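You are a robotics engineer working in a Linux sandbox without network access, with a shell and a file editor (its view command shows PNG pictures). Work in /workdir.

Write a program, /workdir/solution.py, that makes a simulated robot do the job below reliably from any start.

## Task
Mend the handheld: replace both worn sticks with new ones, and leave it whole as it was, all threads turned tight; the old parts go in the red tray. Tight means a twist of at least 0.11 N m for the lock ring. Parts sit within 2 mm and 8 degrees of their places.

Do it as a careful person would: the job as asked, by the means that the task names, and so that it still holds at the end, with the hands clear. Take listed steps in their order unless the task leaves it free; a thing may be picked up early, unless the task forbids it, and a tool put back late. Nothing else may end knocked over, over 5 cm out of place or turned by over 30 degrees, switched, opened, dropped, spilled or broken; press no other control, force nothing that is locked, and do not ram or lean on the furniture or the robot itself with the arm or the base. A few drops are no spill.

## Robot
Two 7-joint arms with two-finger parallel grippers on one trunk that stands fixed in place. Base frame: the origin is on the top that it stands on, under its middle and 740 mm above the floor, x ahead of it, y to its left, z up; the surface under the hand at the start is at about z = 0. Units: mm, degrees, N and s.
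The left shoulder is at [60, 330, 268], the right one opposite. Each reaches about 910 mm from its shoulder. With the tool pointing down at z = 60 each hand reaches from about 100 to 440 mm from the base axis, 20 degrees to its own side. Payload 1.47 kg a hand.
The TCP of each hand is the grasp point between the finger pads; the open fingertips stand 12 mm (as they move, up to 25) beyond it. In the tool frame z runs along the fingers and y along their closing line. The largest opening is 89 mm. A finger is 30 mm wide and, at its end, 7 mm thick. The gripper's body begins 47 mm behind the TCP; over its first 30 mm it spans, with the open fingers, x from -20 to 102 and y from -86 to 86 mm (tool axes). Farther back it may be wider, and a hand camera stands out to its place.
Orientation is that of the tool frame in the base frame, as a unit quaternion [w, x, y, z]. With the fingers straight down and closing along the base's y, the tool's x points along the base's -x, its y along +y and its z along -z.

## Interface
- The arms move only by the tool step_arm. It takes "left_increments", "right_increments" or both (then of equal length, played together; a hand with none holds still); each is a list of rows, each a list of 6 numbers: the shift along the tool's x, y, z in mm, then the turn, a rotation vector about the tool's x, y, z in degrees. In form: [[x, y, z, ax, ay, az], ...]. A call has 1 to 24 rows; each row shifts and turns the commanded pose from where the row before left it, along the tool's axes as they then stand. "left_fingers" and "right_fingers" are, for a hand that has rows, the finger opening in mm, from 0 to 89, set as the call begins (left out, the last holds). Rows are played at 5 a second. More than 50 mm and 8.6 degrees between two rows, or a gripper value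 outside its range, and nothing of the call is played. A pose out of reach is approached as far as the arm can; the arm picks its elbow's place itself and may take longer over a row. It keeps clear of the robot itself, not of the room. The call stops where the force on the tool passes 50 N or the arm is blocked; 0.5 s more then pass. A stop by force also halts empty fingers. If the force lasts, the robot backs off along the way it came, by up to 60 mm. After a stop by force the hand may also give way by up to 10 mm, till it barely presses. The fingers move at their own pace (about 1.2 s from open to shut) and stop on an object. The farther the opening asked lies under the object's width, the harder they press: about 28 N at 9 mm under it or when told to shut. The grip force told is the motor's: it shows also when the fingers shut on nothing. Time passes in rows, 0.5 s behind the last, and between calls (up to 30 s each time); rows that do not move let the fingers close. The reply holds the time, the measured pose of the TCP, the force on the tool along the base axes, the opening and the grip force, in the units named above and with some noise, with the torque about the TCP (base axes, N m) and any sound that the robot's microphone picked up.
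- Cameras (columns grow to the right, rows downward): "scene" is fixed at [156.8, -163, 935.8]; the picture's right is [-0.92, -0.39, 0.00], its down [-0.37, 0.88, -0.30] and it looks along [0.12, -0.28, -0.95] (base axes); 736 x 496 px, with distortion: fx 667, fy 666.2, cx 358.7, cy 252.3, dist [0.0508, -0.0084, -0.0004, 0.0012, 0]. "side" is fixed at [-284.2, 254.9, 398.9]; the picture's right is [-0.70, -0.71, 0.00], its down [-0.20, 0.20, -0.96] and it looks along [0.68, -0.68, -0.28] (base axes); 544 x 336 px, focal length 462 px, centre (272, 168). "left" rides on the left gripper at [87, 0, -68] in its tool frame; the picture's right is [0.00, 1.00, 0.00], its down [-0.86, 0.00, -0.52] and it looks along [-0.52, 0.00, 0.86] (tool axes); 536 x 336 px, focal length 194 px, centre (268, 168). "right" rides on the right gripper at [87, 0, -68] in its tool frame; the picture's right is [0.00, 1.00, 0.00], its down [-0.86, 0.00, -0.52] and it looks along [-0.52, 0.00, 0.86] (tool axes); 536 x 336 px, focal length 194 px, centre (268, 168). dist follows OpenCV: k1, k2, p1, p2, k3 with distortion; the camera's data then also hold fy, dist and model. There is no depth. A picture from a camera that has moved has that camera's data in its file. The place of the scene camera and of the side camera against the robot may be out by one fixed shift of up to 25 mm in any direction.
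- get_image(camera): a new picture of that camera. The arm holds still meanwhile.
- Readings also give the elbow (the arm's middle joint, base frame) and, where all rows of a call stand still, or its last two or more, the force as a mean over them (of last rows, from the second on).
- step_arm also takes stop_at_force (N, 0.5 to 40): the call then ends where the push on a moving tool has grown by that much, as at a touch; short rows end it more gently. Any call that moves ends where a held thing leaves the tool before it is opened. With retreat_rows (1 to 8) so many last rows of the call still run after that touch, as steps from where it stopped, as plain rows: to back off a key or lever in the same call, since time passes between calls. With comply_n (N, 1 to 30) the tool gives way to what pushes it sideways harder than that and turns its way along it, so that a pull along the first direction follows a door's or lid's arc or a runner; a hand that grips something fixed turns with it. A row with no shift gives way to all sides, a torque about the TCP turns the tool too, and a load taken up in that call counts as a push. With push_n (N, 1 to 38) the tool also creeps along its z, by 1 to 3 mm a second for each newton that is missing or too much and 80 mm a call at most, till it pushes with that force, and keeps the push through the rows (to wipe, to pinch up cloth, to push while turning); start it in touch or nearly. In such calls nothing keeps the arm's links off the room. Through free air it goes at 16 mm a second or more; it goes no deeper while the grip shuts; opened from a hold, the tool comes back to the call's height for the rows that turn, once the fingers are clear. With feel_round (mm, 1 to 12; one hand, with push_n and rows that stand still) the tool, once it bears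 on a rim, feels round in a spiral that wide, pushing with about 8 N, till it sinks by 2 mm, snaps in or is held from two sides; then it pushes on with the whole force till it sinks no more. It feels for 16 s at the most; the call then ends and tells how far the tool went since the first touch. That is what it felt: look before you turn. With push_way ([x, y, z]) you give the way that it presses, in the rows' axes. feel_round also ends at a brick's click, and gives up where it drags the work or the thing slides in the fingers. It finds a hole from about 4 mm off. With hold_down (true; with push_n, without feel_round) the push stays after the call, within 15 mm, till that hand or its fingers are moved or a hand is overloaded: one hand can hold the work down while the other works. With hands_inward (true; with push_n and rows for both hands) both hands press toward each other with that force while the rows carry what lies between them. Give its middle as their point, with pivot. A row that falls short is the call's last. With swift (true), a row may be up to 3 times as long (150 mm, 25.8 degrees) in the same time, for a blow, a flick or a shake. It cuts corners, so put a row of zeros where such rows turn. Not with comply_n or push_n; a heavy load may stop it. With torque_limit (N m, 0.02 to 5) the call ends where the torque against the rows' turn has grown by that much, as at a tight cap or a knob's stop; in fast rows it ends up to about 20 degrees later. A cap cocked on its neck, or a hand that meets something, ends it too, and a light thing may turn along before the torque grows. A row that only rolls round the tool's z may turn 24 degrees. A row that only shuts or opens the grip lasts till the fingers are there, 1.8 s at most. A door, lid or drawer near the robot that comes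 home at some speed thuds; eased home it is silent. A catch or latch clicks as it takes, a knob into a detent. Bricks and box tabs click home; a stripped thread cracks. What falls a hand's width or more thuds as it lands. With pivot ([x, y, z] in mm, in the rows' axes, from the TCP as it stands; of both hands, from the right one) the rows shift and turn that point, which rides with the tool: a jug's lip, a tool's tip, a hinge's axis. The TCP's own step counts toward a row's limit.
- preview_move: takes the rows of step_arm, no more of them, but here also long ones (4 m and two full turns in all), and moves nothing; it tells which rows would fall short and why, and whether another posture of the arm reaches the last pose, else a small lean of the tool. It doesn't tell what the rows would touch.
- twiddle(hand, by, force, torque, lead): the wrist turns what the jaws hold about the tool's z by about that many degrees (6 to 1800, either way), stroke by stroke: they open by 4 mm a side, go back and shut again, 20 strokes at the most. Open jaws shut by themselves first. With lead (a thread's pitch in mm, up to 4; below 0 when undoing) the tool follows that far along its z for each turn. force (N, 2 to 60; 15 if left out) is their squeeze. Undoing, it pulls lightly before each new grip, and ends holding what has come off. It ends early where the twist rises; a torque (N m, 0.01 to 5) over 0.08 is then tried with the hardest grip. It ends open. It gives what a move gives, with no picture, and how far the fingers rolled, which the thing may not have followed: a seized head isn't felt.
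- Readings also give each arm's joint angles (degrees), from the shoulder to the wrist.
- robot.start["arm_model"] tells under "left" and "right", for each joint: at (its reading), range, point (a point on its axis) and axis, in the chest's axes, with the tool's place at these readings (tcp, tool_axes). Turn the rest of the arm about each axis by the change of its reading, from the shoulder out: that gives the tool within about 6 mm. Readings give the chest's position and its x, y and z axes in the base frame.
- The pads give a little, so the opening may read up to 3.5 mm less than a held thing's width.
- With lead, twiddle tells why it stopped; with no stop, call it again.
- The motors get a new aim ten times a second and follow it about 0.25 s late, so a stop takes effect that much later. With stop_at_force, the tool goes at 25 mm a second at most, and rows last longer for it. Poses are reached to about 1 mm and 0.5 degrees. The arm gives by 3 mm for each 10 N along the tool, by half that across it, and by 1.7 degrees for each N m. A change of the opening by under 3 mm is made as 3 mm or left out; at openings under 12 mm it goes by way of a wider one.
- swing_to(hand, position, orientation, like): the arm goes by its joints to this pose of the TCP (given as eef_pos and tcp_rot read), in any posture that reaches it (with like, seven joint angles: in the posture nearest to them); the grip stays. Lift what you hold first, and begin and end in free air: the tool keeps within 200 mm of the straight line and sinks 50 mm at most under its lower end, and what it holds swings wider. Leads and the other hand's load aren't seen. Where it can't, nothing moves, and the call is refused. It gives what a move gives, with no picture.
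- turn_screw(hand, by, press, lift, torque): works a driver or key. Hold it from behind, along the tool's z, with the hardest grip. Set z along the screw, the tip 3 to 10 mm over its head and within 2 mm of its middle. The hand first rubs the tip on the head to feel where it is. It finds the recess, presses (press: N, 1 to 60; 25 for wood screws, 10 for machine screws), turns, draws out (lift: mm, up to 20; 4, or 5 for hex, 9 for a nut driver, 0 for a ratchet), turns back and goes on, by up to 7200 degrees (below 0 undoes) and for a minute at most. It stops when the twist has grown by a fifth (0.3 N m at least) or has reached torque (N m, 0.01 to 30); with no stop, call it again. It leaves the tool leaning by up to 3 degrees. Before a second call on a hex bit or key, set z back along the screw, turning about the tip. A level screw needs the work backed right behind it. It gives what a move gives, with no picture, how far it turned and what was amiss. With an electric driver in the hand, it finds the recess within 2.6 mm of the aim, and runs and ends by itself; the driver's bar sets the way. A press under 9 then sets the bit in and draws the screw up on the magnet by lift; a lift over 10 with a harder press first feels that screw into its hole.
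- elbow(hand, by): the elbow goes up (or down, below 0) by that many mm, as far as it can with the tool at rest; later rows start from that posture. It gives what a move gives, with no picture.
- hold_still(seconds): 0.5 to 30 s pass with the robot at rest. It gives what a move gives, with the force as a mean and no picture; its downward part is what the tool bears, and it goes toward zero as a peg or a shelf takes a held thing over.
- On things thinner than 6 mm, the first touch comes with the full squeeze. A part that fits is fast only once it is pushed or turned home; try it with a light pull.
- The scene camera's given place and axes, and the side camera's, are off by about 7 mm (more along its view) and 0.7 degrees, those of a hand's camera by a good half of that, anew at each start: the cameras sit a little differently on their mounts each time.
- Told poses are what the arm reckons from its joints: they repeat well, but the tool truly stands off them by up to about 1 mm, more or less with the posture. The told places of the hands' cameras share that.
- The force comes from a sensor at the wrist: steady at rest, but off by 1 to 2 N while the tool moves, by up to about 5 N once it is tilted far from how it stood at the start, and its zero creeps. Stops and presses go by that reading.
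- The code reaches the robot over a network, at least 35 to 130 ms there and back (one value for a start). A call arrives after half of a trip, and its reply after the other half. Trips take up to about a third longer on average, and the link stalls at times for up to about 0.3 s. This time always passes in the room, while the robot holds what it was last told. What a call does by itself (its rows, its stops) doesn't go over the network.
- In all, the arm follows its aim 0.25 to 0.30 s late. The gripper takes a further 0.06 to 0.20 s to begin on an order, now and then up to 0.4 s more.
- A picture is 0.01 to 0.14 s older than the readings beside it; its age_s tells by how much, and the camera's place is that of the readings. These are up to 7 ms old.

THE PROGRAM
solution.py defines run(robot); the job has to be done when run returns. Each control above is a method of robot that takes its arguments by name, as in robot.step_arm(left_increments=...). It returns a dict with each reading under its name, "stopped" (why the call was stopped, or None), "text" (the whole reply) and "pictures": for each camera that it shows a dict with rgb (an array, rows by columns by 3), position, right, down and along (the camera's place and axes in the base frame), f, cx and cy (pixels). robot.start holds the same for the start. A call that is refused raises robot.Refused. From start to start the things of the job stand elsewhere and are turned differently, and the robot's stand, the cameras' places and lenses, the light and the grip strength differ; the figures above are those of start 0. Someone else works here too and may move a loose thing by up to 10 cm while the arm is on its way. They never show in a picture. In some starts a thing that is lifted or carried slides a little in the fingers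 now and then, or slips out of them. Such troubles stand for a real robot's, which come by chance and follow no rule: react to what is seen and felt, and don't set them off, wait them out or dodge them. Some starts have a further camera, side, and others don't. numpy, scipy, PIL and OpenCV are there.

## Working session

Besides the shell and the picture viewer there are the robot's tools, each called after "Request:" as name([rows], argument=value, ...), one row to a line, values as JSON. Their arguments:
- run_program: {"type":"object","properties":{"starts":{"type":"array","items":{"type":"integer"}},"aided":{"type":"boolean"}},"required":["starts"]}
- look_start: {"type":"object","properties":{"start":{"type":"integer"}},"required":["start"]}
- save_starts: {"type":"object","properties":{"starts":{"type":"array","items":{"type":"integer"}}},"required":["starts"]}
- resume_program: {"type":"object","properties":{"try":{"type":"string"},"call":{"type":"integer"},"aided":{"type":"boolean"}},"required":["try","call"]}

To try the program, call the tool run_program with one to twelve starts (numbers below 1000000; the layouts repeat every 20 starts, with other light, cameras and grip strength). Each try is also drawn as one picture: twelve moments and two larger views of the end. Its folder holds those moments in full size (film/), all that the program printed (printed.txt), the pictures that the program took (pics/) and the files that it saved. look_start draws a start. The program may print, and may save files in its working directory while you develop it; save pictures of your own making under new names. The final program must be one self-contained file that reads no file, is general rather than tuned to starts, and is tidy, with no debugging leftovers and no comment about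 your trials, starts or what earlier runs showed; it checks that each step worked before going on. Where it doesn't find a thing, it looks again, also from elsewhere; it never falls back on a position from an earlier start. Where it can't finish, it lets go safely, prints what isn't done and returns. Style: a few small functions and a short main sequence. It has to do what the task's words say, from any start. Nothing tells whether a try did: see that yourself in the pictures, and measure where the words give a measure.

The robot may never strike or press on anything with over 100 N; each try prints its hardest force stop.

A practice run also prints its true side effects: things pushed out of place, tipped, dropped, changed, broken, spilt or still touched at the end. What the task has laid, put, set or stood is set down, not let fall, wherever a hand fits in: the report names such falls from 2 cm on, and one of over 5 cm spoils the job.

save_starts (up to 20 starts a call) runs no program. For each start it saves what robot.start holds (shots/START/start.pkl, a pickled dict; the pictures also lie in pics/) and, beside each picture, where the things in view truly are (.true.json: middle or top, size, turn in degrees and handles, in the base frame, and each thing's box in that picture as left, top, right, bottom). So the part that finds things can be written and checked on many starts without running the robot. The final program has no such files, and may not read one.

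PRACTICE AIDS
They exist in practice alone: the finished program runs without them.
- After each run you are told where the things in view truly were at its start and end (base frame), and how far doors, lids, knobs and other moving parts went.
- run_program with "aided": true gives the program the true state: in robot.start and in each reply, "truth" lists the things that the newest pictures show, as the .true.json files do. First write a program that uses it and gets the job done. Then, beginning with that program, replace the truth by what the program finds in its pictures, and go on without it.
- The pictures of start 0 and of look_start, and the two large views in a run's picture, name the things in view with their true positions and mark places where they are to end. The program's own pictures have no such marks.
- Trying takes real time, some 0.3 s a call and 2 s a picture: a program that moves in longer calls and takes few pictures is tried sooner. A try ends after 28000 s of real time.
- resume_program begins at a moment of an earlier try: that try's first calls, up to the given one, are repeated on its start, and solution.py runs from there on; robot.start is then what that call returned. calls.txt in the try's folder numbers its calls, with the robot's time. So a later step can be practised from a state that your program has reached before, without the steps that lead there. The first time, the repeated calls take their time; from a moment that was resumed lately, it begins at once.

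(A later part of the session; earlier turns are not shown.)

```bash
cd /workdir && cat dev/main.py
```

```text
"""Replaces both sticks of the handheld, working with the right hand and the camera on it.

Lengths are in mm and angles in degrees. A part's place is the middle of its top face.
"""
from collections import namedtuple
from itertools import chain, combinations

import cv2
import numpy as np
from scipy.optimize import least_squares
from scipy.spatial.transform import Rotation as Rot

SHOULDER = np.array([60.0, -330.0])
WORK_POSTURE = np.array([110.0, 35.0, -122.0, 138.0, -148.0, -68.0, -30.0])
HAND_BALLS = np.array([[0, 0, -140, 55], [0, 60, -55, 35], [0, -60, -55, 35],
                       [87, 0, -68, 30], [0, 25, 5, 25], [0, -25, 5, 25]], float)
LOOKOUTS = ((70, 20, -175), (20, 110, -110), (20, -60, -90), (50, 0, 0))  # x, y from the work, yaw
HOVER = 85
STILL = [[0] * 6] * 3

SOCKET_GAP = 168
COLLAR_TOP, RING_TIGHT, RING_PARKED, CAP_SEATED, CAP_IN_TRAY = 32, 38, 11, 50.5, 40.5
CAP_OFFSET = np.array([-0.5, 1.3])  # from the stick's axis, with its flat toward +x
PITCH = 1.5
TIGHT = 0.22  # N m, twice what is asked


class Setback(Exception):
    """A step did not work out."""


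# ---------------------------------------------------------------- geometry

def direction(vector):
    return np.degrees(np.arctan2(vector[1], vector[0]))


def turned(vector, angle):
    return Rot.from_euler('z', angle, degrees=True).apply([*vector, 0])[:2]


def apart(a, b):
    return np.hypot(a[0] - b[0], a[1] - b[1])


def pointing_down(yaw):
    return Rot.from_euler('z', yaw, degrees=True).as_matrix() @ np.diag([-1.0, 1.0, -1.0])


def outward(xy):
    """The yaw that puts the camera on the far side of the hand, where the arm has most room."""
    return direction(xy[:2] - SHOULDER) - 180


def grid(centre, half, step):
    ticks = np.arange(-half, half + step / 2, step)
    return np.dstack(np.meshgrid(ticks, ticks, indexing='ij')) + centre[:2]


# ---------------------------------------------------------------- seeing

def lightness(rgb):
    return np.log(np.maximum(rgb @ np.float32([0.3, 0.3, 0.4]), 0) + 15)


def blueness(rgb):
    return (rgb[..., 2] - rgb[..., 0]) / 50


def red(rgb):
    return rgb[..., 0] > 1.9 * rgb[..., 1] + 10


def green(rgb):
    return (rgb[..., 1] > 1.15 * rgb[..., 0] + 5) & (rgb[..., 1] > rgb[..., 2])


# edges: (radius, sign of the shade's step outward); least: lowest score that counts as seen;
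# depth: height of the TCP over the top face when gripped; carry: its height when carrying
Kind = namedtuple('Kind', 'name shade edges least opening width depth carry')
RING = Kind('lock ring', lightness, ((21.7, -1), (11.3, 1)), 0.42, 56, 43, 16.5, 86)
STICK = Kind('stick', blueness, ((9.2, -1),), 0.6, 36, 18, 14.5, 100)
COLLAR = Kind('socket', lightness, ((18.7, -1), (14.8, 1)), 0.36, 36, None, None, None)


class View:
    """A picture of the hand's camera; mount holds the shift and turn of its true seat."""

    def __init__(self, picture, mount):
        self.rgb, self.mount = picture['rgb'].astype(np.float32), mount
        self.told_place = np.array(picture['position'], float)
        self.told_axes = np.array([picture['right'], picture['down'], picture['along']], float)
        self.focal, self.middle = picture['f'], np.array([picture['cx'], picture['cy']]) - 0.5

    @property
    def eye(self):
        return self.told_place + self.mount[:3] @ self.told_axes

    def pixel(self, points):
        axes = Rot.from_rotvec(self.mount[3:], degrees=True).as_matrix() @ self.told_axes
        local = (points - self.eye) @ axes.T
        return self.middle + self.focal * local[..., :2] / np.maximum(local[..., 2:], 1)

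    def sample(self, xy, z):
        """The colours seen at a 2-D array of points on the level z."""
        where = self.pixel(np.dstack([xy, np.full(xy.shape[:2], z)])).astype(np.float32)
        return cv2.remap(self.rgb, where, None, cv2.INTER_CUBIC)


def circles(view, kind, centre, reach):
    """Scores and places of the likeliest parts of a kind on centre's level, best first."""
    xy = grid(centre, reach + 26, 1)
    slope = np.dstack(np.gradient(cv2.GaussianBlur(kind.shade(view.sample(xy, centre[2])), (0, 0), 0.7)))
    slope /= np.linalg.norm(slope, axis=-1, keepdims=True) + 0.04
    around = grid(np.zeros(2), 24, 1)
    far = np.linalg.norm(around, axis=-1, keepdims=True) + 1e-6
    bands = [(np.exp(-(far - radius) ** 2), sign) for radius, sign in kind.edges]
    kernel = np.mean([sign * band / band.sum() for band, sign in bands], 0) * around / far
    score = sum(cv2.filter2D(slope[..., i], -1, kernel[..., i]) for i in (0, 1))[26:-26, 26:-26]
    peaks = (score > kind.least) & (score == cv2.dilate(score, np.ones((21, 21))))
    found = [(value, np.r_[place, centre[2]]) for value, place in zip(score[peaks], xy[26:-26, 26:-26][peaks])]
    return sorted(found, key=lambda hit: -hit[0])


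def fit_edges(view, kind, place):
    """Moves a part's place until its round edges fit the picture."""
    angles = np.linspace(0, 2 * np.pi, 72, endpoint=False)
    rays, along = np.c_[np.cos(angles), np.sin(angles)], np.arange(-2, 2.01, 0.2)
    fit = np.r_[place[:2], [radius for radius, _ in kind.edges]]
    for _ in range(3):
        rows, offsets, weights = [], [], []
        for i, (_, sign) in enumerate(kind.edges):
            profile = kind.shade(view.sample(fit[:2] + rays[:, None] * (fit[2 + i] + along)[:, None], place[2]))
            rise = np.maximum(sign * np.gradient(profile, 0.2, axis=1), 0) ** 3 * np.exp(-(along / 1.6) ** 2) + 1e-9
            rows.append(np.c_[rays, np.tile(np.eye(len(kind.edges))[i], (len(rays), 1))])
            offsets.append(rise @ along / rise.sum(1))
            weights.append(np.minimum(np.cbrt(rise.max(1)) / 0.15, 1))
        rows, offsets, weights = map(np.concatenate, (rows, offsets, weights))
        fit += least_squares(lambda x: weights * (rows @ x - offsets), 0 * fit, loss='soft_l1', f_scale=0.2).x
    return np.r_[fit[:2], place[2]]


def spot(view, kind, guess, reach):
    found = circles(view, kind, guess, reach)
    return fit_edges(view, kind, found[0][1]) if found else None


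Tray = namedtuple('Tray', 'middle angle whole')


def see_tray(view, colour, around):
    """The largest patch of a tray's colour, with the direction of its long side; or None."""
    xy = grid(around, 260, 1)
    mask = cv2.morphologyEx(colour(view.sample(xy, 14)).astype(np.uint8), cv2.MORPH_OPEN, np.ones((3, 3)))
    outlines = cv2.findContours(mask.T.copy(), cv2.RETR_EXTERNAL, cv2.CHAIN_APPROX_SIMPLE)[0]
    outline = max(outlines, key=cv2.contourArea, default=None)
    if outline is None or cv2.contourArea(outline) < 1500:
        return None
    middle, size, angle = cv2.minAreaRect(outline)
    whole = 108 < max(size) < 132 and 64 < min(size) < 90
    return Tray(xy[0, 0] + middle, angle + 90 * (size[0] < size[1]), whole)


# ---------------------------------------------------------------- the hand

class Hand:
    """One gripper, moved in the base frame with its fingers pointing down."""

    def __init__(self, robot, side):
        self.robot, self.side = robot, side
        self.mount, self.load, self.source = np.zeros(6), None, None
        self.read(robot.start, anew=True)

    def read(self, reply, anew):
        self.place = np.array(reply[self.side + '_eef_pos'], float)
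        self.width, self.stopped = reply[self.side + '_grip_width'], reply['stopped']
        self.force, self.twist = reply[self.side + '_ft_force'][2], reply[self.side + '_ft_torque'][2]
        if anew or self.stopped:
            self.aim = self.place
            self.axes = Rot.from_quat(np.roll(reply[self.side + '_tcp_rot'], -1)).as_matrix()

    @property
    def yaw(self):
        return (direction(-self.axes[:, 0]) - 60) % 360 - 300

    def step(self, rows, fingers=None, **options):
        rows = np.array(rows, float)
        if fingers is not None:
            options[self.side + '_fingers'] = fingers
        reply = self.robot.step_arm(**{self.side + '_increments': rows.tolist()}, **options)
        for row in rows:
            self.aim = self.aim + self.axes @ row[:3]
            self.axes = self.axes @ Rot.from_rotvec(row[3:], degrees=True).as_matrix()
        self.read(reply, anew='push_n' in options)
        if self.load and (abs(self.width - self.load.width) > 5 or 'left the tool' in (self.stopped or '')):
            lost, self.load = self.load, None
            raise Setback(f'the {lost.name} is not in the fingers')
        if self.stopped and 'asked' not in self.stopped:
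            raise Setback(self.stopped)

    def go(self, xy, z, yaw=None, pace=30, **options):
        goal, yaw = np.r_[xy[:2], z], self.yaw if yaw is None else yaw
        count = int(np.ceil(max(np.linalg.norm(goal - self.aim) / pace, abs(yaw - self.yaw) / 8, 1)))
        points = np.linspace(self.aim, goal, count + 1)
        frames = [self.axes] + [pointing_down(a) for a in np.linspace(self.yaw, yaw, count + 1)[1:]]
        rows = [[*(a.T @ (q - p)), *Rot.from_matrix(a.T @ b).as_rotvec(degrees=True)]
                for p, q, a, b in zip(points, points[1:], frames, frames[1:])]
        for first in range(0, count, 24):
            self.step(rows[first:first + 24], **options)
            if self.stopped:
                break

    def lift(self, z, **options):
        self.go(self.aim, z, **options)

    def touch(self, xy, z):
        """Goes gently down toward z and tells the height at which it stopped."""
        self.go(xy, z, pace=2.5, stop_at_force=2.5)
        return self.place[2]

    def roll(self, angle, pace, sink=0, **options):
        count = max(int(np.ceil(abs(angle) / pace)), 1)
        self.step(STILL[:1] + [[0, 0, sink / count, 0, 0, angle / count]] * count, **options)

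    def release(self, kind):
        self.load = None
        self.step(STILL[:1], kind.opening)

    def grasp(self, kind):
        self.load, self.source = kind, (self.aim, self.yaw)
        self.step(STILL[:1], kind.width - 13)

    def look(self):
        return View(self.robot.get_image(camera=self.side)['pictures'][self.side], self.mount)


# ---------------------------------------------------------------- getting the arms into place

def forward(start, angles):
    """Joint points, TCP and tool axes of the right arm for each row of joint angles."""
    model, points = start['arm_model']['right'], []
    turn, shift = np.tile(np.eye(3), (len(angles), 1, 1)), np.tile(start['chest position'], (len(angles), 1))
    for i, (point, axis) in enumerate(zip(np.array(model['point']), np.array(model['axis']))):
        points.append(turn @ point + shift)
        turn = turn @ Rot.from_rotvec(np.outer(angles[:, i] - model['at'][i], axis), degrees=True).as_matrix()
        shift = points[-1] - turn @ point
    return np.stack(points, 1), turn @ model['tcp'] + shift, turn @ np.array(model['tool_axes']).T


def off_segment(points, a, b):
    share = np.clip(((points - a) * (b - a)).sum(-1) / ((b - a) ** 2).sum(-1), 0, 1)
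    return np.linalg.norm(points - a - share[..., None] * (b - a), axis=-1)


def clearances(start, angles):
    """Gaps from balls along the arm to the walls, the bench, the leaflet and the robot itself."""
    joints, tcp, axes = forward(start, angles)
    shoulder, elbow, wrist = joints[:, 1:2], joints[:, 3:4], joints[:, 4:5]
    hand = tcp[:, None] + HAND_BALLS[:, :3] @ axes.transpose(0, 2, 1)
    balls = np.concatenate([elbow, (elbow + wrist) / 2, wrist, hand], 1)
    radii = np.r_[135, 110, 100, HAND_BALLS[:, 3]]
    x, y, z = balls.transpose(2, 0, 1)
    leaflet = np.maximum(z - 270, 0.81 * (355 - x) + 0.59 * z)
    mast = off_segment(balls, np.array([20.0, 0, 0]), np.array([-120.0, 0, 900])) - 15
    room = np.stack([y + 495, 120 - y, 645 - x, z - 90, leaflet, mast], 1) - radii
    own = np.min([off_segment(hand, shoulder, joints[:, 2:3]), off_segment(hand, shoulder, shoulder * [1, 1, 0]),
                  np.linalg.norm(hand - shoulder, axis=-1) - 20], 0)
    return np.hstack([room.reshape(len(angles), -1), own - 70 - radii[3:]])


def plan_postures(start, angles, random):
    """Postures that lead from these joint angles to the work posture, clear of the room."""
    low, high = np.array(start['arm_model']['right']['range']).T
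    least = np.minimum(clearances(start, angles[None])[0] - 3, 15)

    def cost(postures):
        path = np.concatenate([np.linspace(a, b, 12) for a, b in zip(postures, postures[1:])])
        lack = np.maximum(least - clearances(start, path), 0).max(1)
        return lack.sum() + 10 * lack.max() + 0.02 * np.linalg.norm(np.diff(postures, axis=0), axis=1).sum()

    best = np.linspace(angles, WORK_POSTURE, 5)
    lowest = cost(best)
    for _ in range(1500):
        trial = best.copy()
        change = random.normal(0, random.choice([4, 15, 40]), (3, 7)) * (random.random((3, 7)) < 0.3)
        trial[1:-1] = np.clip(trial[1:-1] + change, low + 10, high - 10)
        if (value := cost(trial)) < lowest:
            best, lowest = trial, value
    return best[1:]


def unfold(robot, hand):
    """Moves the left hand aside and brings the right arm to a posture that reaches all the work."""
    left = Hand(robot, 'left')
    left.go(left.aim - [30, 0, 0], 350)
    left.go([330, 300], 350)
    hand.release(RING)
    angles, random = np.array(robot.start['right_joint angles']), np.random.default_rng(0)
    for _ in range(5):
        postures = plan_postures(robot.start, angles, random)
        try:
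            for posture, _, tcp, axes in zip(postures, *forward(robot.start, postures)):
                reply = robot.swing_to(hand='right', position=tcp.tolist(), like=posture.tolist(),
                                       orientation=np.roll(Rot.from_matrix(axes).as_quat(), 1).tolist())
                hand.read(reply, anew=True)
                angles = np.array(reply['right_joint angles'])
                if hand.stopped:
                    break
        except robot.Refused:
            continue
        if np.abs(angles - WORK_POSTURE).max() < 45:
            return hand.lift(hand.aim[2])
    raise Setback('the right arm did not reach its work posture')


# ---------------------------------------------------------------- finding things

class Bench:
    """The sockets, the direction of their keys, and where each lock ring was seen last."""

    def __init__(self, rings):
        self.rings = sorted(rings, key=lambda ring: -ring[1])
        self.sockets = [ring[:2] for ring in self.rings]
        self.middle = np.mean(self.sockets, 0)
        self.key = direction(self.sockets[0] - self.sockets[1]) - 90


def lookouts(hand, middle):
    """Pictures of the whole work from above, from one side after another."""
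    hand.lift(max(hand.aim[2], 120))
    for x, y, yaw in LOOKOUTS[::-1] if hand.yaw > -30 else LOOKOUTS:
        hand.go(middle + [x, y], 200, yaw, fingers=RING.opening)
        yield hand.look()


def locate(hand, kind, guess):
    """Hovers over a part and crosses the sight lines of two pictures; None if it isn't there."""
    place, across, sums = guess, np.zeros((3, 3)), np.zeros(3)
    for yaw in sorted(outward(guess) + np.array([-45, 45]), key=lambda yaw: abs(yaw - hand.yaw)):
        hand.go(place, max(HOVER, guess[2] + 35), yaw, fingers=kind.opening)
        view = hand.look()
        place = spot(view, kind, place, 15)
        if place is None:
            return None
        line = (place - view.eye) / np.linalg.norm(place - view.eye)
        across += np.eye(3) - np.outer(line, line)
        sums += view.eye - line * (line @ view.eye)
    return np.linalg.solve(across, sums)


def sightings(view, bench, kind, levels):
    """Likely places of parts of a kind on and around the handheld, best first."""
    hits = [hit for z in levels for hit in circles(view, kind, np.r_[bench.middle, z], 240)]
    places = [place for _, place in sorted(hits, key=lambda hit: -hit[0])]
    return [p for p in places if -130 < p[0] - bench.middle[0] < 180 and -465 < p[1] < bench.middle[1] + 225]


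def calibrate(hand, view, rings):
    """Works out the camera's true seat from pictures of one ring, and with it both rings' places."""
    seen = [(view, i, view.pixel(fit_edges(view, RING, ring))) for i, ring in enumerate(rings)]
    rings = np.array(rings)

    def misfit(values):
        hand.mount[:], rings[:, :2] = values[:6], values[6:].reshape(2, 2)
        errors = [view.pixel(rings[i]) - pixel for view, i, pixel in seen]
        return np.r_[np.concatenate(errors) / 0.5, hand.mount / [4, 4, 4, 0.5, 0.5, 0.5]]

    for yaw, z, shift in ((60, HOVER, 0), (0, 140, 0), (-45, HOVER, 0), (0, HOVER, 50), (45, HOVER, 0)):
        hand.go(rings[0, :2] + [shift / 2, -shift], z, outward(rings[0]) + yaw)
        view = hand.look()
        place = spot(view, RING, rings[0], 25)
        if place is not None:
            seen.append((view, 0, view.pixel(place)))
            misfit(least_squares(misfit, np.r_[hand.mount, rings[:, :2].ravel()], loss='soft_l1').x)
    return rings if len(seen) >= 6 else None


def survey(hand):
    """Finds the handheld by its two lock rings."""
    middle = hand.aim[:2] - LOOKOUTS[-1][:2]
    for view in lookouts(hand, middle):
        found = [place for _, place in circles(view, RING, np.r_[middle, RING_TIGHT], 240)]
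        pairs = [pair for pair in combinations(found, 2) if abs(apart(*pair) - SOCKET_GAP) < 15]
        rings = calibrate(hand, view, sorted(pairs[0], key=lambda ring: -ring[1])) if pairs else None
        if rings is not None:
            return Bench(rings)
    raise Setback('the handheld was not found')


def find_ring(hand, bench, side):
    """Looks where the ring was, then all round."""
    views = lookouts(hand, bench.middle)
    others = (place for view in views for place in sightings(view, bench, RING, (RING_PARKED, 25, RING_TIGHT, 55))[:4])
    for guess in chain([bench.rings[side]], others):
        if apart(guess, bench.rings[1 - side]) > 25 and (ring := locate(hand, RING, guess)) is not None:
            bench.rings[side] = ring
            return ring
    raise Setback('a lock ring was not found')


def find_tray(hand, bench, colour):
    for view in lookouts(hand, bench.middle):
        tray = see_tray(view, colour, bench.middle + [100, 0])
        if tray and tray.whole:
            return tray
    raise Setback(f'the {colour.__name__} tray was not found')


def find_new_stick(hand, bench):
    """The place of a standing new stick, and the direction of its flat, which faces along the tray's width."""
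    for view in lookouts(hand, bench.middle):
        tray = see_tray(view, green, bench.middle + [100, 0])
        flat = bench.key + ((tray.angle - bench.key) % 180 - 90 if tray else 0)
        for guess in sightings(view, bench, STICK, (CAP_IN_TRAY,))[:4]:
            if min(apart(guess, socket) for socket in bench.sockets) > 30:
                cap = locate(hand, STICK, guess)
                if cap is not None and abs(cap[2] - CAP_IN_TRAY) < 7:
                    return cap, flat
    raise Setback('no standing new stick was found')


def parking_spot(hand, bench, side):
    """A free place on the bench beside the handheld's left end."""
    hand.go(bench.sockets[0] + [30, 40], RING.carry, outward(bench.sockets[0]) + 50)
    wish = bench.middle + turned([-22, 174], bench.key)
    xy = grid(wish, 200, 2)
    rgb = hand.look().sample(xy, 8)
    ahead, left = np.moveaxis((xy - bench.middle) @ np.c_[turned([1, 0], bench.key), turned([0, 1], bench.key)], -1, 0)
    taken = cv2.medianBlur((red(rgb) | green(rgb) | (blueness(rgb) > 0.5)).astype(np.uint8), 3) > 0
    taken |= (np.abs(ahead + 12) < 63) & (np.abs(left) < 131)
    taken |= np.linalg.norm(xy - bench.rings[1 - side][:2], axis=-1) < 22
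    room = 2 * cv2.distanceTransform((~taken).astype(np.uint8), cv2.DIST_L2, 5)
    worth = np.minimum(room, 44) - 0.08 * np.linalg.norm(xy - wish, axis=-1)
    worth[(left > 188) | (left < 140) | (ahead > 120) | (ahead < -70) | (np.linalg.norm(xy, axis=-1) < 165)] = 0
    return xy.reshape(-1, 2)[worth.argmax()]


def place_in_tray(hand, tray):
    """Looks at the red tray from close by and picks its emptier end."""
    middle = tray.middle
    for swivel in (30, 0, 45, -20):
        hand.go(middle - [40, 0], STICK.carry, outward(middle) + swivel)
        view = hand.look()
        tray = see_tray(view, red, middle)
        middle = tray.middle if tray else middle
        if tray and tray.whole:
            ends = [middle + turned([shift, 0], tray.angle) for shift in (-25, 25)]
            return max(ends, key=lambda end: bare_red(view, end))
    raise Setback('the red tray is not where it was')


def bare_red(view, xy):
    return red(view.sample(grid(xy, 14, 1), 6)).mean()


# ---------------------------------------------------------------- handling parts

def reach_round(hand, kind, place, yaws):
    """Lowers the open fingers round a part, at the first yaw at which nothing is in their way."""
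    z, above = place[2] + kind.depth, max(HOVER, place[2] + 35)
    for yaw in yaws:
        hand.go(place, above, yaw, fingers=kind.opening)
        hand.lift(z + 18)
        if hand.touch(place, z) < z + 3:
            return
        hand.lift(above)
    raise Setback(f'the fingers do not fit round the {kind.name}')


def pick(hand, kind, place, yaws):
    reach_round(hand, kind, place, yaws)
    hand.grasp(kind)
    hand.lift(max(kind.carry, hand.aim[2] + 20), pace=10)


def set_down(hand, xy, z):
    """Lowers the held part until it rests, with the TCP near z, and lets go."""
    kind = hand.load
    hand.lift(z + 20)
    if hand.touch(xy, z - 8) > z + 9 and hand.touch(xy, z - 8) > z + 9:
        raise Setback(f'something is in the way of the {kind.name}')
    hand.release(kind)
    hand.lift(HOVER)


def feel_in(hand, xy, rim, spacing):
    """Tries xy, then places round it, until the held part sinks past the TCP height rim."""
    offsets = [turned([lap * spacing, 0], angle) for lap in (1, 2) for angle in np.arange(0, 360, 60 / lap)]
    z = rim + 2
    for offset in [np.zeros(2)] + offsets:
        hand.go(xy + offset, z + 5)
        z = hand.touch(xy + offset, rim - 22)
        if z < rim - 5:
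            return
    raise Setback(f'the {hand.load.name} does not go in')


def let_go(hand):
    """Puts back whatever is held and lifts the hand clear."""
    if hand.load:
        kind, (place, yaw) = hand.load, hand.source
        if apart(hand.aim, place) > 3:
            hand.lift(kind.carry)
            hand.go(place, kind.carry, yaw)
        hand.touch(place, min(place[2], hand.aim[2]) - 3)
        hand.release(kind)
    elif hand.width < 52 and hand.aim[2] < HOVER - 5:
        hand.release(RING if hand.width > 39 else STICK)
    hand.lift(max(HOVER, hand.aim[2]))


def comes_free(hand):
    """Draws the held part up a little; if it still hangs on the handheld, puts it back down."""
    hand.step(STILL)
    before = hand.force
    hand.step([[0, 0, -3, 0, 0, 0]] + STILL)
    if hand.force > before - 1.6:
        return True
    hand.step([[0, 0, 3, 0, 0, 0]])
    return False


def unscrew(hand, socket):
    """Turns a ring off its thread, a quarter at a time, and lifts it over the stick."""
    reach_round(hand, RING, np.r_[socket, RING_TIGHT], [outward(socket) - 45])
    for stroke in range(14):
        hand.roll(-90, 15, -PITCH / 4, fingers=30)
        if stroke >= 7:
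            hand.grasp(RING)
            if comes_free(hand):
                return hand.lift(RING.carry, pace=8)
            hand.load = None
        hand.roll(90, 22.5, fingers=52)
    raise Setback('a lock ring does not come off')


def screw_on(hand, socket):
    """Turns a ring that rests on its thread until the twist is reached; tells how far it went."""
    first, total, snug = outward(socket) + 45, 0, False
    for stroke in range(14):
        hand.step(STILL[:1], 52)
        hand.go(socket, RING_TIGHT + 18)
        hand.roll(-30 * round((first - hand.yaw) / 30), 22.5)
        before = hand.yaw
        if snug:
            hand.step(STILL[:1], 30)
            while hand.twist < TIGHT and before - hand.yaw < 60:
                hand.step([[0, 0, 0, 0, 0, 3]] + STILL)
            if hand.twist >= TIGHT:
                return total + before - hand.yaw
        else:
            push = {'push_n': 2} if stroke == 0 else {}
            hand.roll(90, 15 if 0 < stroke < 6 else 9, PITCH / 4, fingers=30, torque_limit=0.1, **push)
        snug = hand.stopped or hand.twist > 0.07
        total += before - hand.yaw
    raise Setback('a lock ring does not get tight')


def wiggle(hand, swivel):
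    """Presses lightly on the held stick while it circles and swivels, so that its key drops in."""
    phase = np.linspace(0, 2 * np.pi, 23)
    radius = 1.5 * np.sin(phase / 2)
    path = np.c_[radius * np.cos(3 * phase), radius * np.sin(3 * phase), np.zeros((23, 3)), swivel * np.sin(phase)]
    hand.step(np.r_[np.diff(path, axis=0), STILL[:2]], push_n=3)


# ---------------------------------------------------------------- the steps of the job

def take_off_ring(hand, bench, side):
    """Ends with the ring lying flat on the bench, whether it was on its thread or has fallen."""
    for _ in range(3):
        ring = find_ring(hand, bench, side)
        if ring[2] < RING_PARKED + 2.5:
            return ring
        if apart(ring, bench.sockets[side]) < 4 and ring[2] < RING_TIGHT + 7:
            unscrew(hand, ring[:2])
        else:
            pick(hand, RING, ring, outward(ring) + np.array([0, 45, -45, 90]))
        xy = parking_spot(hand, bench, side)
        hand.go(xy, RING.carry, outward(xy))
        bench.rings[side] = np.r_[xy, RING_PARKED]
        set_down(hand, xy, RING_PARKED + RING.depth + 2)
    raise Setback('a lock ring does not lie flat')


def find_socket(hand, bench, side):
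    collar = locate(hand, COLLAR, np.r_[bench.sockets[side], COLLAR_TOP])
    if collar is None or abs(collar[2] - COLLAR_TOP) > 4:
        raise Setback('the open socket was not seen')
    bench.sockets[side] = collar[:2]
    return collar[:2]


def bin_worn_stick(hand, bench, side):
    tray = find_tray(hand, bench, red)
    socket = find_socket(hand, bench, side)
    cap = np.r_[socket + turned(CAP_OFFSET, bench.key), CAP_SEATED]
    pick(hand, STICK, cap, [outward(socket) + 35])
    xy = place_in_tray(hand, tray)
    hand.go(xy, STICK.carry)
    set_down(hand, xy, CAP_IN_TRAY + STICK.depth)
    if bare_red(hand.look(), xy) > 0.75:
        raise Setback('the worn stick is not seen in the red tray')


def fit_new_stick(hand, bench, side):
    socket = find_socket(hand, bench, side)
    seat, yaw = np.r_[socket + turned(CAP_OFFSET, bench.key), CAP_SEATED], outward(socket) + 35
    if spot(hand.look(), STICK, seat, 10) is None:
        cap, flat = find_new_stick(hand, bench)
        pick(hand, STICK, cap, [yaw + flat - bench.key])
        hand.go(seat, STICK.carry, yaw)
        feel_in(hand, seat[:2], 82.5, 1.2)
        hand.release(STICK)
        hand.lift(HOVER)
    for swivel in (5, 10, 20, None):
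        cap = locate(hand, STICK, seat)
        if cap is not None and cap[2] < CAP_SEATED + 2.3:
            return
        if cap is None or swivel is None:
            raise Setback('a new stick is not seated')
        reach_round(hand, STICK, cap, [yaw])
        hand.grasp(STICK)
        wiggle(hand, swivel)
        hand.release(STICK)
        hand.lift(HOVER)


def fit_ring(hand, bench, side):
    socket = find_socket(hand, bench, side) if bench.rings[side][2] < 20 else bench.sockets[side]
    ring = take_off_ring(hand, bench, side)
    pick(hand, RING, np.r_[ring[:2], RING_PARKED], outward(ring) + np.array([0, 45, -45, 90]))
    hand.go(socket, RING.carry, outward(socket) + 45)
    bench.rings[side] = np.r_[socket, RING_TIGHT]
    feel_in(hand, socket + turned(CAP_OFFSET, bench.key) / 3, 72, 1.5)
    hand.load = None
    total = screw_on(hand, socket)
    hand.release(RING)
    hand.lift(HOVER)
    if total < 540 or find_ring(hand, bench, side)[2] > RING_TIGHT + 2:
        raise Setback('a lock ring went tight before it was down')


def persist(step, hand, bench, side):
    """Does a step, beginning it afresh after a setback."""
    for _ in range(4):
        try:
            return step(hand, bench, side)
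        except Setback as setback:
            print(f'{step.__name__}: {setback}')
            let_go(hand)
    raise Setback(f'{step.__name__} failed')


def run(robot):
    hand = Hand(robot, 'right')
    steps = [(step, side) for step in (take_off_ring, bin_worn_stick, fit_new_stick, fit_ring) for side in (0, 1)]
    try:
        unfold(robot, hand)
        bench = survey(hand)
        while steps:
            persist(steps[0][0], hand, bench, steps[0][1])
            steps.pop(0)
        print('Both sticks are replaced and both lock rings are tight.')
    except (Setback, robot.Refused) as trouble:
        print(f'Stopped: {trouble}. Not done:', ', '.join(f'{step.__name__} ({("left", "right")[side]})' for step, side in steps))
    try:
        let_go(hand)
        hand.lift(max(hand.aim[2], 160))
    except (Setback, robot.Refused) as trouble:
        print(f'The hand could not be lifted clear: {trouble}')
```

```bash
cd /workdir && cat dev/wrap.py && cat dev/show.py && ls runs | tail -20
```

```text
# ======================= DEV ONLY
import pickle, functools
np.set_printoptions(precision=1, suppress=True, linewidth=250)
_S = dict(n=0, hand=None, fn=[], r={})
_read, _look = Hand.read, Hand.look
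def _rd(self, reply, anew):
    _read(self, reply, anew)
    if self.side == 'right': _S['hand'], _S['r'] = self, reply
    snd = [l for l in reply['text'].split('\n') if 'sound' in l.lower()]
    if snd or (self.stopped and 'asked' not in self.stopped): _log(f'!! {self.stopped} {snd}')
Hand.read = _rd
def _lk(self):
    r = self.robot.get_image(camera='right'); _S['n'] += 1; _S['r'] = dict(r, t=_S['r']['t'])
    pickle.dump(dict(pic=r['pictures']['right'], p=self.place, R=self.axes, w=self.width, truth=r.get('truth'), mount=self.mount.copy()), open(f"{_S['n']:03d}_{_S['fn'][-1] if _S['fn'] else 'x'}.pkl", 'wb'))
    return View(r['pictures']['right'], self.mount)
Hand.look = _lk
def _near(p):
    out = []
    for x in _S['r'].get('truth') or []:
        if 'centre' in x and x['name'] in ('lock ring', 'new stick', 'worn stick') and apart(x['centre'], p) < 25:
            out.append(f"{x['name'][:4]}{np.array(x['centre']) - [p[0], p[1], 0]}y{x['yaw']:.0f}t{x['tilt']}")
    return ' '.join(out)
def _log(msg, p=None):
    h = _S['hand']
    print(f"{_S['r'].get('t'):6.1f} #{_S['n']:03d} {'.' * len(_S['fn'])}{msg} | p={h.place} yaw={h.yaw:.0f} w={h.width} fz={h.force} tq={h.twist} | {_near(h.place if p is None else p)}")
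def _traced(f, name):
    @functools.wraps(f)
    def g(*a, **k):
        _S['fn'].append(name)
        try: r = f(*a, **k)
        except Exception as e:
            _S['fn'].pop(); _log(f'{name} RAISED {e!r}'); raise
        _S['fn'].pop()
        kind = next((x.name[:4] for x in a if isinstance(x, Kind)), '')
        _log(f"{name} {kind} -> {r if not isinstance(r, Bench) else (r.sockets, r.key, a[0].mount)}", r if name == 'locate' and r is not None else None)
        return r
    return g
for _n in 'unfold survey locate find_tray find_new_stick parking_spot place_in_tray pick set_down let_go comes_free unscrew screw_on wiggle take_off_ring bin_worn_stick fit_new_stick fit_ring'.split():
    globals()[_n] = _traced(globals()[_n], _n)
Hand.touch = _traced(Hand.touch, 'touch')
_run = run
def run(robot):
    try: _run(robot)
    except Exception:
        import traceback; print('CRASH', traceback.format_exc())
    print(' ' * 2100)
import sys,glob,pickle,numpy as np,cv2,argparse
sys.path.insert(0,'dev'); from mont import mont
ap=argparse.ArgumentParser();ap.add_argument('files',nargs='+');ap.add_argument('-o',default='/workdir/v/a.png');ap.add_argument('-c',type=int,default=3);ap.add_argument('-s',type=float,default=1);ap.add_argument('--crop',type=int,nargs=4)
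a=ap.parse_args(); ims=[]
for f in a.files:
    im=np.ascontiguousarray(pickle.load(open(f,'rb'))['pic']['rgb'][...,::-1])
    if a.crop: im=im[a.crop[1]:a.crop[3],a.crop[0]:a.crop[2]]
    im=cv2.resize(im,None,fx=a.s,fy=a.s,interpolation=cv2.INTER_CUBIC)
    cv2.putText(im,f.split('start')[-1][:-4],(3,14),0,0.45,(0,255,255),1); ims.append(im)
mont(ims,a.o,a.c,1)
020_start8
020_start9
021_start100
021_start101
021_start102
021_start103
021_start104
021_start105
021_start106
021_start107
021_start108
021_start109
021_start110
021_start112
022_start100
022_start101
022_start102
022_start103
022_start104
022_start105
```

```bash
cd /workdir && grep -n -B14 -A14 "RAISED" runs/022_start103/printed.txt | cut -c1-230; echo ------; grep -n -B10 -A10 "RAISED" runs/022_start104/printed.txt | cut -c1-230
```

```text
53- 289.1 #042 fit_new_stick  -> None | p=[ 292.3 -387.1   85.6] yaw=-239 w=36.4 fz=-0.1 tq=0.0 | new [-2.3 -1.9 32. ]y-90t0
54- 294.3 #044 .locate sock -> [ 290.7 -220.7   31.5] | p=[ 291.3 -220.6   84.3] yaw=-110 w=36.4 fz=-0.1 tq=0.0 | new [-0.7  0.7 32. ]y-90t0
55- 299.1 #046 ..locate lock -> [ 267.6 -131.3    9.5] | p=[ 267.7 -131.6   84.2] yaw=-181 w=56.3 fz=-0.5 tq=0.0 | lock[1.4 0.3 6. ]y-31t0
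56- 299.1 #046 .take_off_ring  -> [ 267.6 -131.3    9.5] | p=[ 267.7 -131.6   84.2] yaw=-181 w=56.3 fz=-0.5 tq=0.0 | lock[1.3 0.6 6. ]y-31t0
57- 304.6 #046 ..touch  -> 26.1 | p=[ 267.3 -131.8   26.1] yaw=-136 w=56.3 fz=0.0 tq=-0.01 | lock[1.7 0.8 6. ]y-31t0
58- 307.9 #046 .pick lock -> None | p=[ 267.1 -131.6   84.9] yaw=-136 w=42.3 fz=-0.8 tq=-0.01 | lock[ 1.9  0.6 63. ]y-31t0
59- 313.1 #046 .touch  -> 57.2 | p=[ 290.4 -221.2   57.2] yaw=-110 w=42.3 fz=0.4 tq=-0.02 | new [-1.4  1.2 32. ]y-89t0 lock[ 1.6  1.2 36. ]y-4t0
60- 380.4 #046 .screw_on  -> 722.5459304022639 | p=[ 291.8 -220.5   56.1] yaw=-142 w=42.3 fz=-0.2 tq=0.4 | new [-1.8 -0.5 32. ]y-90t0 lock[ 1.2 -0.5 33. ]y-5t0
61- 387.4 #048 .locate lock -> [ 291.4 -220.5   37.7] | p=[ 292.  -220.5   85.4] yaw=-200 w=55.6 fz=0.0 tq=0.01 | new [-1.4  0.5 32. ]y-90t0 lock[ 0.6 -0.5 33. ]y-5t0
62- 387.4 #048 fit_ring  -> None | p=[ 292.  -220.5   85.4] yaw=-200 w=55.6 fz=0.0 tq=0.01 | new [-2.   0.5 32. ]y-90t0 lock[ 0.  -0.5 33. ]y-5t0
63- 392.9 #050 .locate sock -> [ 290.8 -388.    31.2] | p=[ 292.3 -388.3   85.2] yaw=-149 w=35.7 fz=-0.2 tq=0.0 | new [-0.8 -1.  32. ]y-90t0
64- 399.6 #052 ..locate lock -> [ 331.  -118.1    9. ] | p=[ 331.5 -118.4   85.5] yaw=-97 w=55.6 fz=-0.3 tq=0.0 | lock[1.  0.1 6. ]y-82t0
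65- 399.6 #052 .take_off_ring  -> [ 331.  -118.1    9. ] | p=[ 331.5 -118.4   85.5] yaw=-97 w=55.6 fz=-0.3 tq=0.0 | lock[0.5 0.4 6. ]y-82t0
66- 405.9 #052 ..touch  -> 27.2 | p=[ 331.1 -117.6   27.2] yaw=-142 w=55.6 fz=-0.1 tq=0.0 | 
67: 407.4 #052 .pick RAISED Setback('the lock ring is not in the fingers') | p=[ 331.1 -117.6   27.1] yaw=-142 w=29.7 fz=0.0 tq=0.01 | 
68: 407.4 #052 fit_ring RAISED Setback('the lock ring is not in the fingers') | p=[ 331.1 -117.6   27.1] yaw=-142 w=29.7 fz=0.0 tq=0.01 | 
69-fit_ring: the lock ring is not in the fingers
70- 409.5 #052 let_go  -> None | p=[ 331.2 -118.    84.7] yaw=-142 w=35.7 fz=-0.3 tq=0.01 | 
71- 415.4 #054 .locate sock -> [ 291.1 -388.2   31.5] | p=[ 292.8 -388.    84.6] yaw=-239 w=35.7 fz=0.0 tq=0.0 | new [-1.1 -0.8 32. ]y-90t0
72- 418.2 #055 ..locate lock -> None | p=[ 330.7 -117.8   84.3] yaw=-187 w=55.6 fz=-0.1 tq=0.01 | 
73- 427.3 #058 ..locate lock -> [ 413.2 -135.5    9.4] | p=[ 414.7 -134.4   84.4] yaw=-106 w=55.6 fz=0.0 tq=-0.01 | lock[0.8 0.5 6. ]y-77t0
74- 427.3 #058 .take_off_ring  -> [ 413.2 -135.5    9.4] | p=[ 414.7 -134.4   84.4] yaw=-106 w=55.6 fz=0.0 tq=-0.01 | lock[-0.7 -0.6  6. ]y-77t0
75- 432.6 #058 ..touch  -> 25.9 | p=[ 413.3 -134.8   25.9] yaw=-151 w=55.6 fz=-0.2 tq=0.01 | lock[ 0.7 -0.2  6. ]y-77t0
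76- 436.0 #058 .pick lock -> None | p=[ 413.1 -135.1   84.6] yaw=-151 w=42.7 fz=-0.1 tq=0.0 | lock[-0.1  0.1 64. ]y-77t0
77- 442.3 #058 .touch  -> 57.0 | p=[ 292.5 -387.8   57. ] yaw=-149 w=42.7 fz=0.8 tq=0.0 | new [-1.5 -1.2 32. ]y-90t0 lock[ 0.5 -1.2 36. ]y-76t0
78- 509.6 #058 .screw_on  -> 724.5363790904648 | p=[ 291.5 -388.    56.2] yaw=-154 w=42.3 fz=-0.4 tq=0.38 | new [-1.5 -1.  32. ]y-90t0 lock[-0.5 -1.  33. ]y-77t0
79- 515.9 #060 .locate lock -> [ 290.8 -388.4   37.9] | p=[ 291.1 -388.4   85.2] yaw=-239 w=55.6 fz=-0.4 tq=0.01 | new [-0.8 -0.6 32. ]y-90t0 lock[ 0.2 -0.6 33. ]y-76t0
80- 515.9 #060 fit_ring  -> None | p=[ 291.1 -388.4   85.2] yaw=-239 w=55.6 fz=-0.4 tq=0.01 | new [-1.1 -0.6 32. ]y-90t0 lock[-0.1 -0.6 33. ]y-76t0
81-Both sticks are replaced and both lock rings are tight.
82- 517.0 #060 let_go  -> None | p=[ 291.2 -388.4   85.3] yaw=-239 w=55.6 fz=-0.4 tq=0.0 | new [-1.2 -0.6 32. ]y-90t0 lock[-0.2 -0.6 33. ]y-76t0
------
56- 281.0 #046 ..touch  -> 26.4 | p=[217.9 -32.6  26.4] yaw=-118 w=56.4 fz=-0.1 tq=0.0 | lock[0.1 0.6 6. ]y-126t0
57- 284.3 #046 .pick lock -> None | p=[217.3 -32.9  84.9] yaw=-118 w=43.6 fz=-0.5 tq=0.0 | lock[-0.3  0.9 64. ]y-126t0
58- 289.2 #046 .touch  -> 56.4 | p=[ 242.2 -121.5   56.4] yaw=-86 w=43.6 fz=0.2 tq=0.0 | new [-2.2  0.5 32. ]y-88t0 lock[-0.2  0.5 36. ]y-94t0
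59- 353.6 #046 .screw_on  -> 716.8751036856729 | p=[ 243.4 -120.8   55.4] yaw=-113 w=42.8 fz=-0.2 tq=0.61 | new [-2.4 -1.2 32. ]y-88t0 lock[-0.4 -0.2 33. ]y-95t0
60- 360.2 #048 .locate lock -> [ 242.7 -121.3   38.1] | p=[ 242.4 -121.    84.8] yaw=-176 w=56.0 fz=-0.4 tq=0.0 | new [-2.7 -0.7 32. ]y-88t0 lock[-0.7  0.3 33. ]y-94t0
61- 360.2 #048 fit_ring  -> None | p=[ 242.4 -121.    84.8] yaw=-176 w=56.0 fz=-0.4 tq=0.0 | new [-2.4 -1.  32. ]y-88t0 lock[-0.4  0.  33. ]y-94t0
62- 365.2 #050 .locate sock -> [ 241.8 -289.9   31.5] | p=[ 242.5 -289.5   84.3] yaw=-123 w=36.0 fz=-0.4 tq=0.0 | new [-2.8 -0.1 32. ]y-92t0
63- 371.1 #052 ..locate lock -> [282.4 -17.9  10.2] | p=[282.  -16.9  84.9] yaw=-170 w=56.0 fz=-0.2 tq=0.01 | lock[-0.4 -0.1  6. ]y-90t0
64- 371.1 #052 .take_off_ring  -> [282.4 -17.9  10.2] | p=[282.  -16.9  84.9] yaw=-170 w=56.0 fz=-0.2 tq=0.01 | lock[ 0.  -1.1  6. ]y-90t0
65- 376.2 #052 ..touch  -> 26.5 | p=[282.3 -17.1  26.5] yaw=-125 w=56.0 fz=-0.1 tq=0.01 | 
66: 377.4 #052 .pick RAISED Setback('the lock ring is not in the fingers') | p=[282.3 -17.1  26.5] yaw=-125 w=30.0 fz=-0.1 tq=0.0 | 
67: 377.4 #052 fit_ring RAISED Setback('the lock ring is not in the fingers') | p=[282.3 -17.1  26.5] yaw=-125 w=30.0 fz=-0.1 tq=0.0 | 
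68-fit_ring: the lock ring is not in the fingers
69- 379.5 #052 let_go  -> None | p=[281.7 -17.2  84.2] yaw=-125 w=36.0 fz=0.0 tq=-0.01 | 
70- 385.2 #054 .locate sock -> [ 241.8 -289.7   31.8] | p=[ 241.9 -289.4   84.4] yaw=-213 w=36.0 fz=-0.3 tq=0.0 | new [-2.8 -0.3 32. ]y-92t0
71- 387.9 #055 ..locate lock -> None | p=[281.4 -17.8  83.9] yaw=-170 w=56.0 fz=-0.4 tq=0.0 | 
72- 396.4 #058 ..locate lock -> [229.1 -36.8  10.3] | p=[229.8 -36.1  84.4] yaw=-75 w=56.0 fz=-0.2 tq=0.0 | lock[-0.1 -0.2  6. ]y-92t0
73- 396.4 #058 .take_off_ring  -> [229.1 -36.8  10.3] | p=[229.8 -36.1  84.4] yaw=-75 w=56.0 fz=-0.2 tq=0.0 | lock[-0.8 -0.9  6. ]y-92t0
74- 401.6 #058 ..touch  -> 26.1 | p=[228.9 -36.5  26.1] yaw=-120 w=56.0 fz=0.1 tq=0.01 | lock[ 0.1 -0.5  6. ]y-92t0
75- 404.9 #058 .pick lock -> None | p=[228.1 -36.4  85. ] yaw=-120 w=43.9 fz=-0.3 tq=0.0 | lock[-0.1 -0.6 64. ]y-92t0
76- 410.9 #058 .touch  -> 57.0 | p=[ 241.7 -288.9   57. ] yaw=-122 w=43.9 fz=-1.0 tq=0.0 | new [-1.7  0.9 32. ]y-92t0 lock[-0.7 -0.1 36. ]y-94t0
77- 476.9 #058 .screw_on  -> 733.0913691277033 | p=[ 241.9 -289.2   55.8] yaw=-135 w=43.6 fz=-0.1 tq=0.46 | new [-1.9  0.2 32. ]y-92t0 lock[-0.9  0.2 33. ]y-110t0
```

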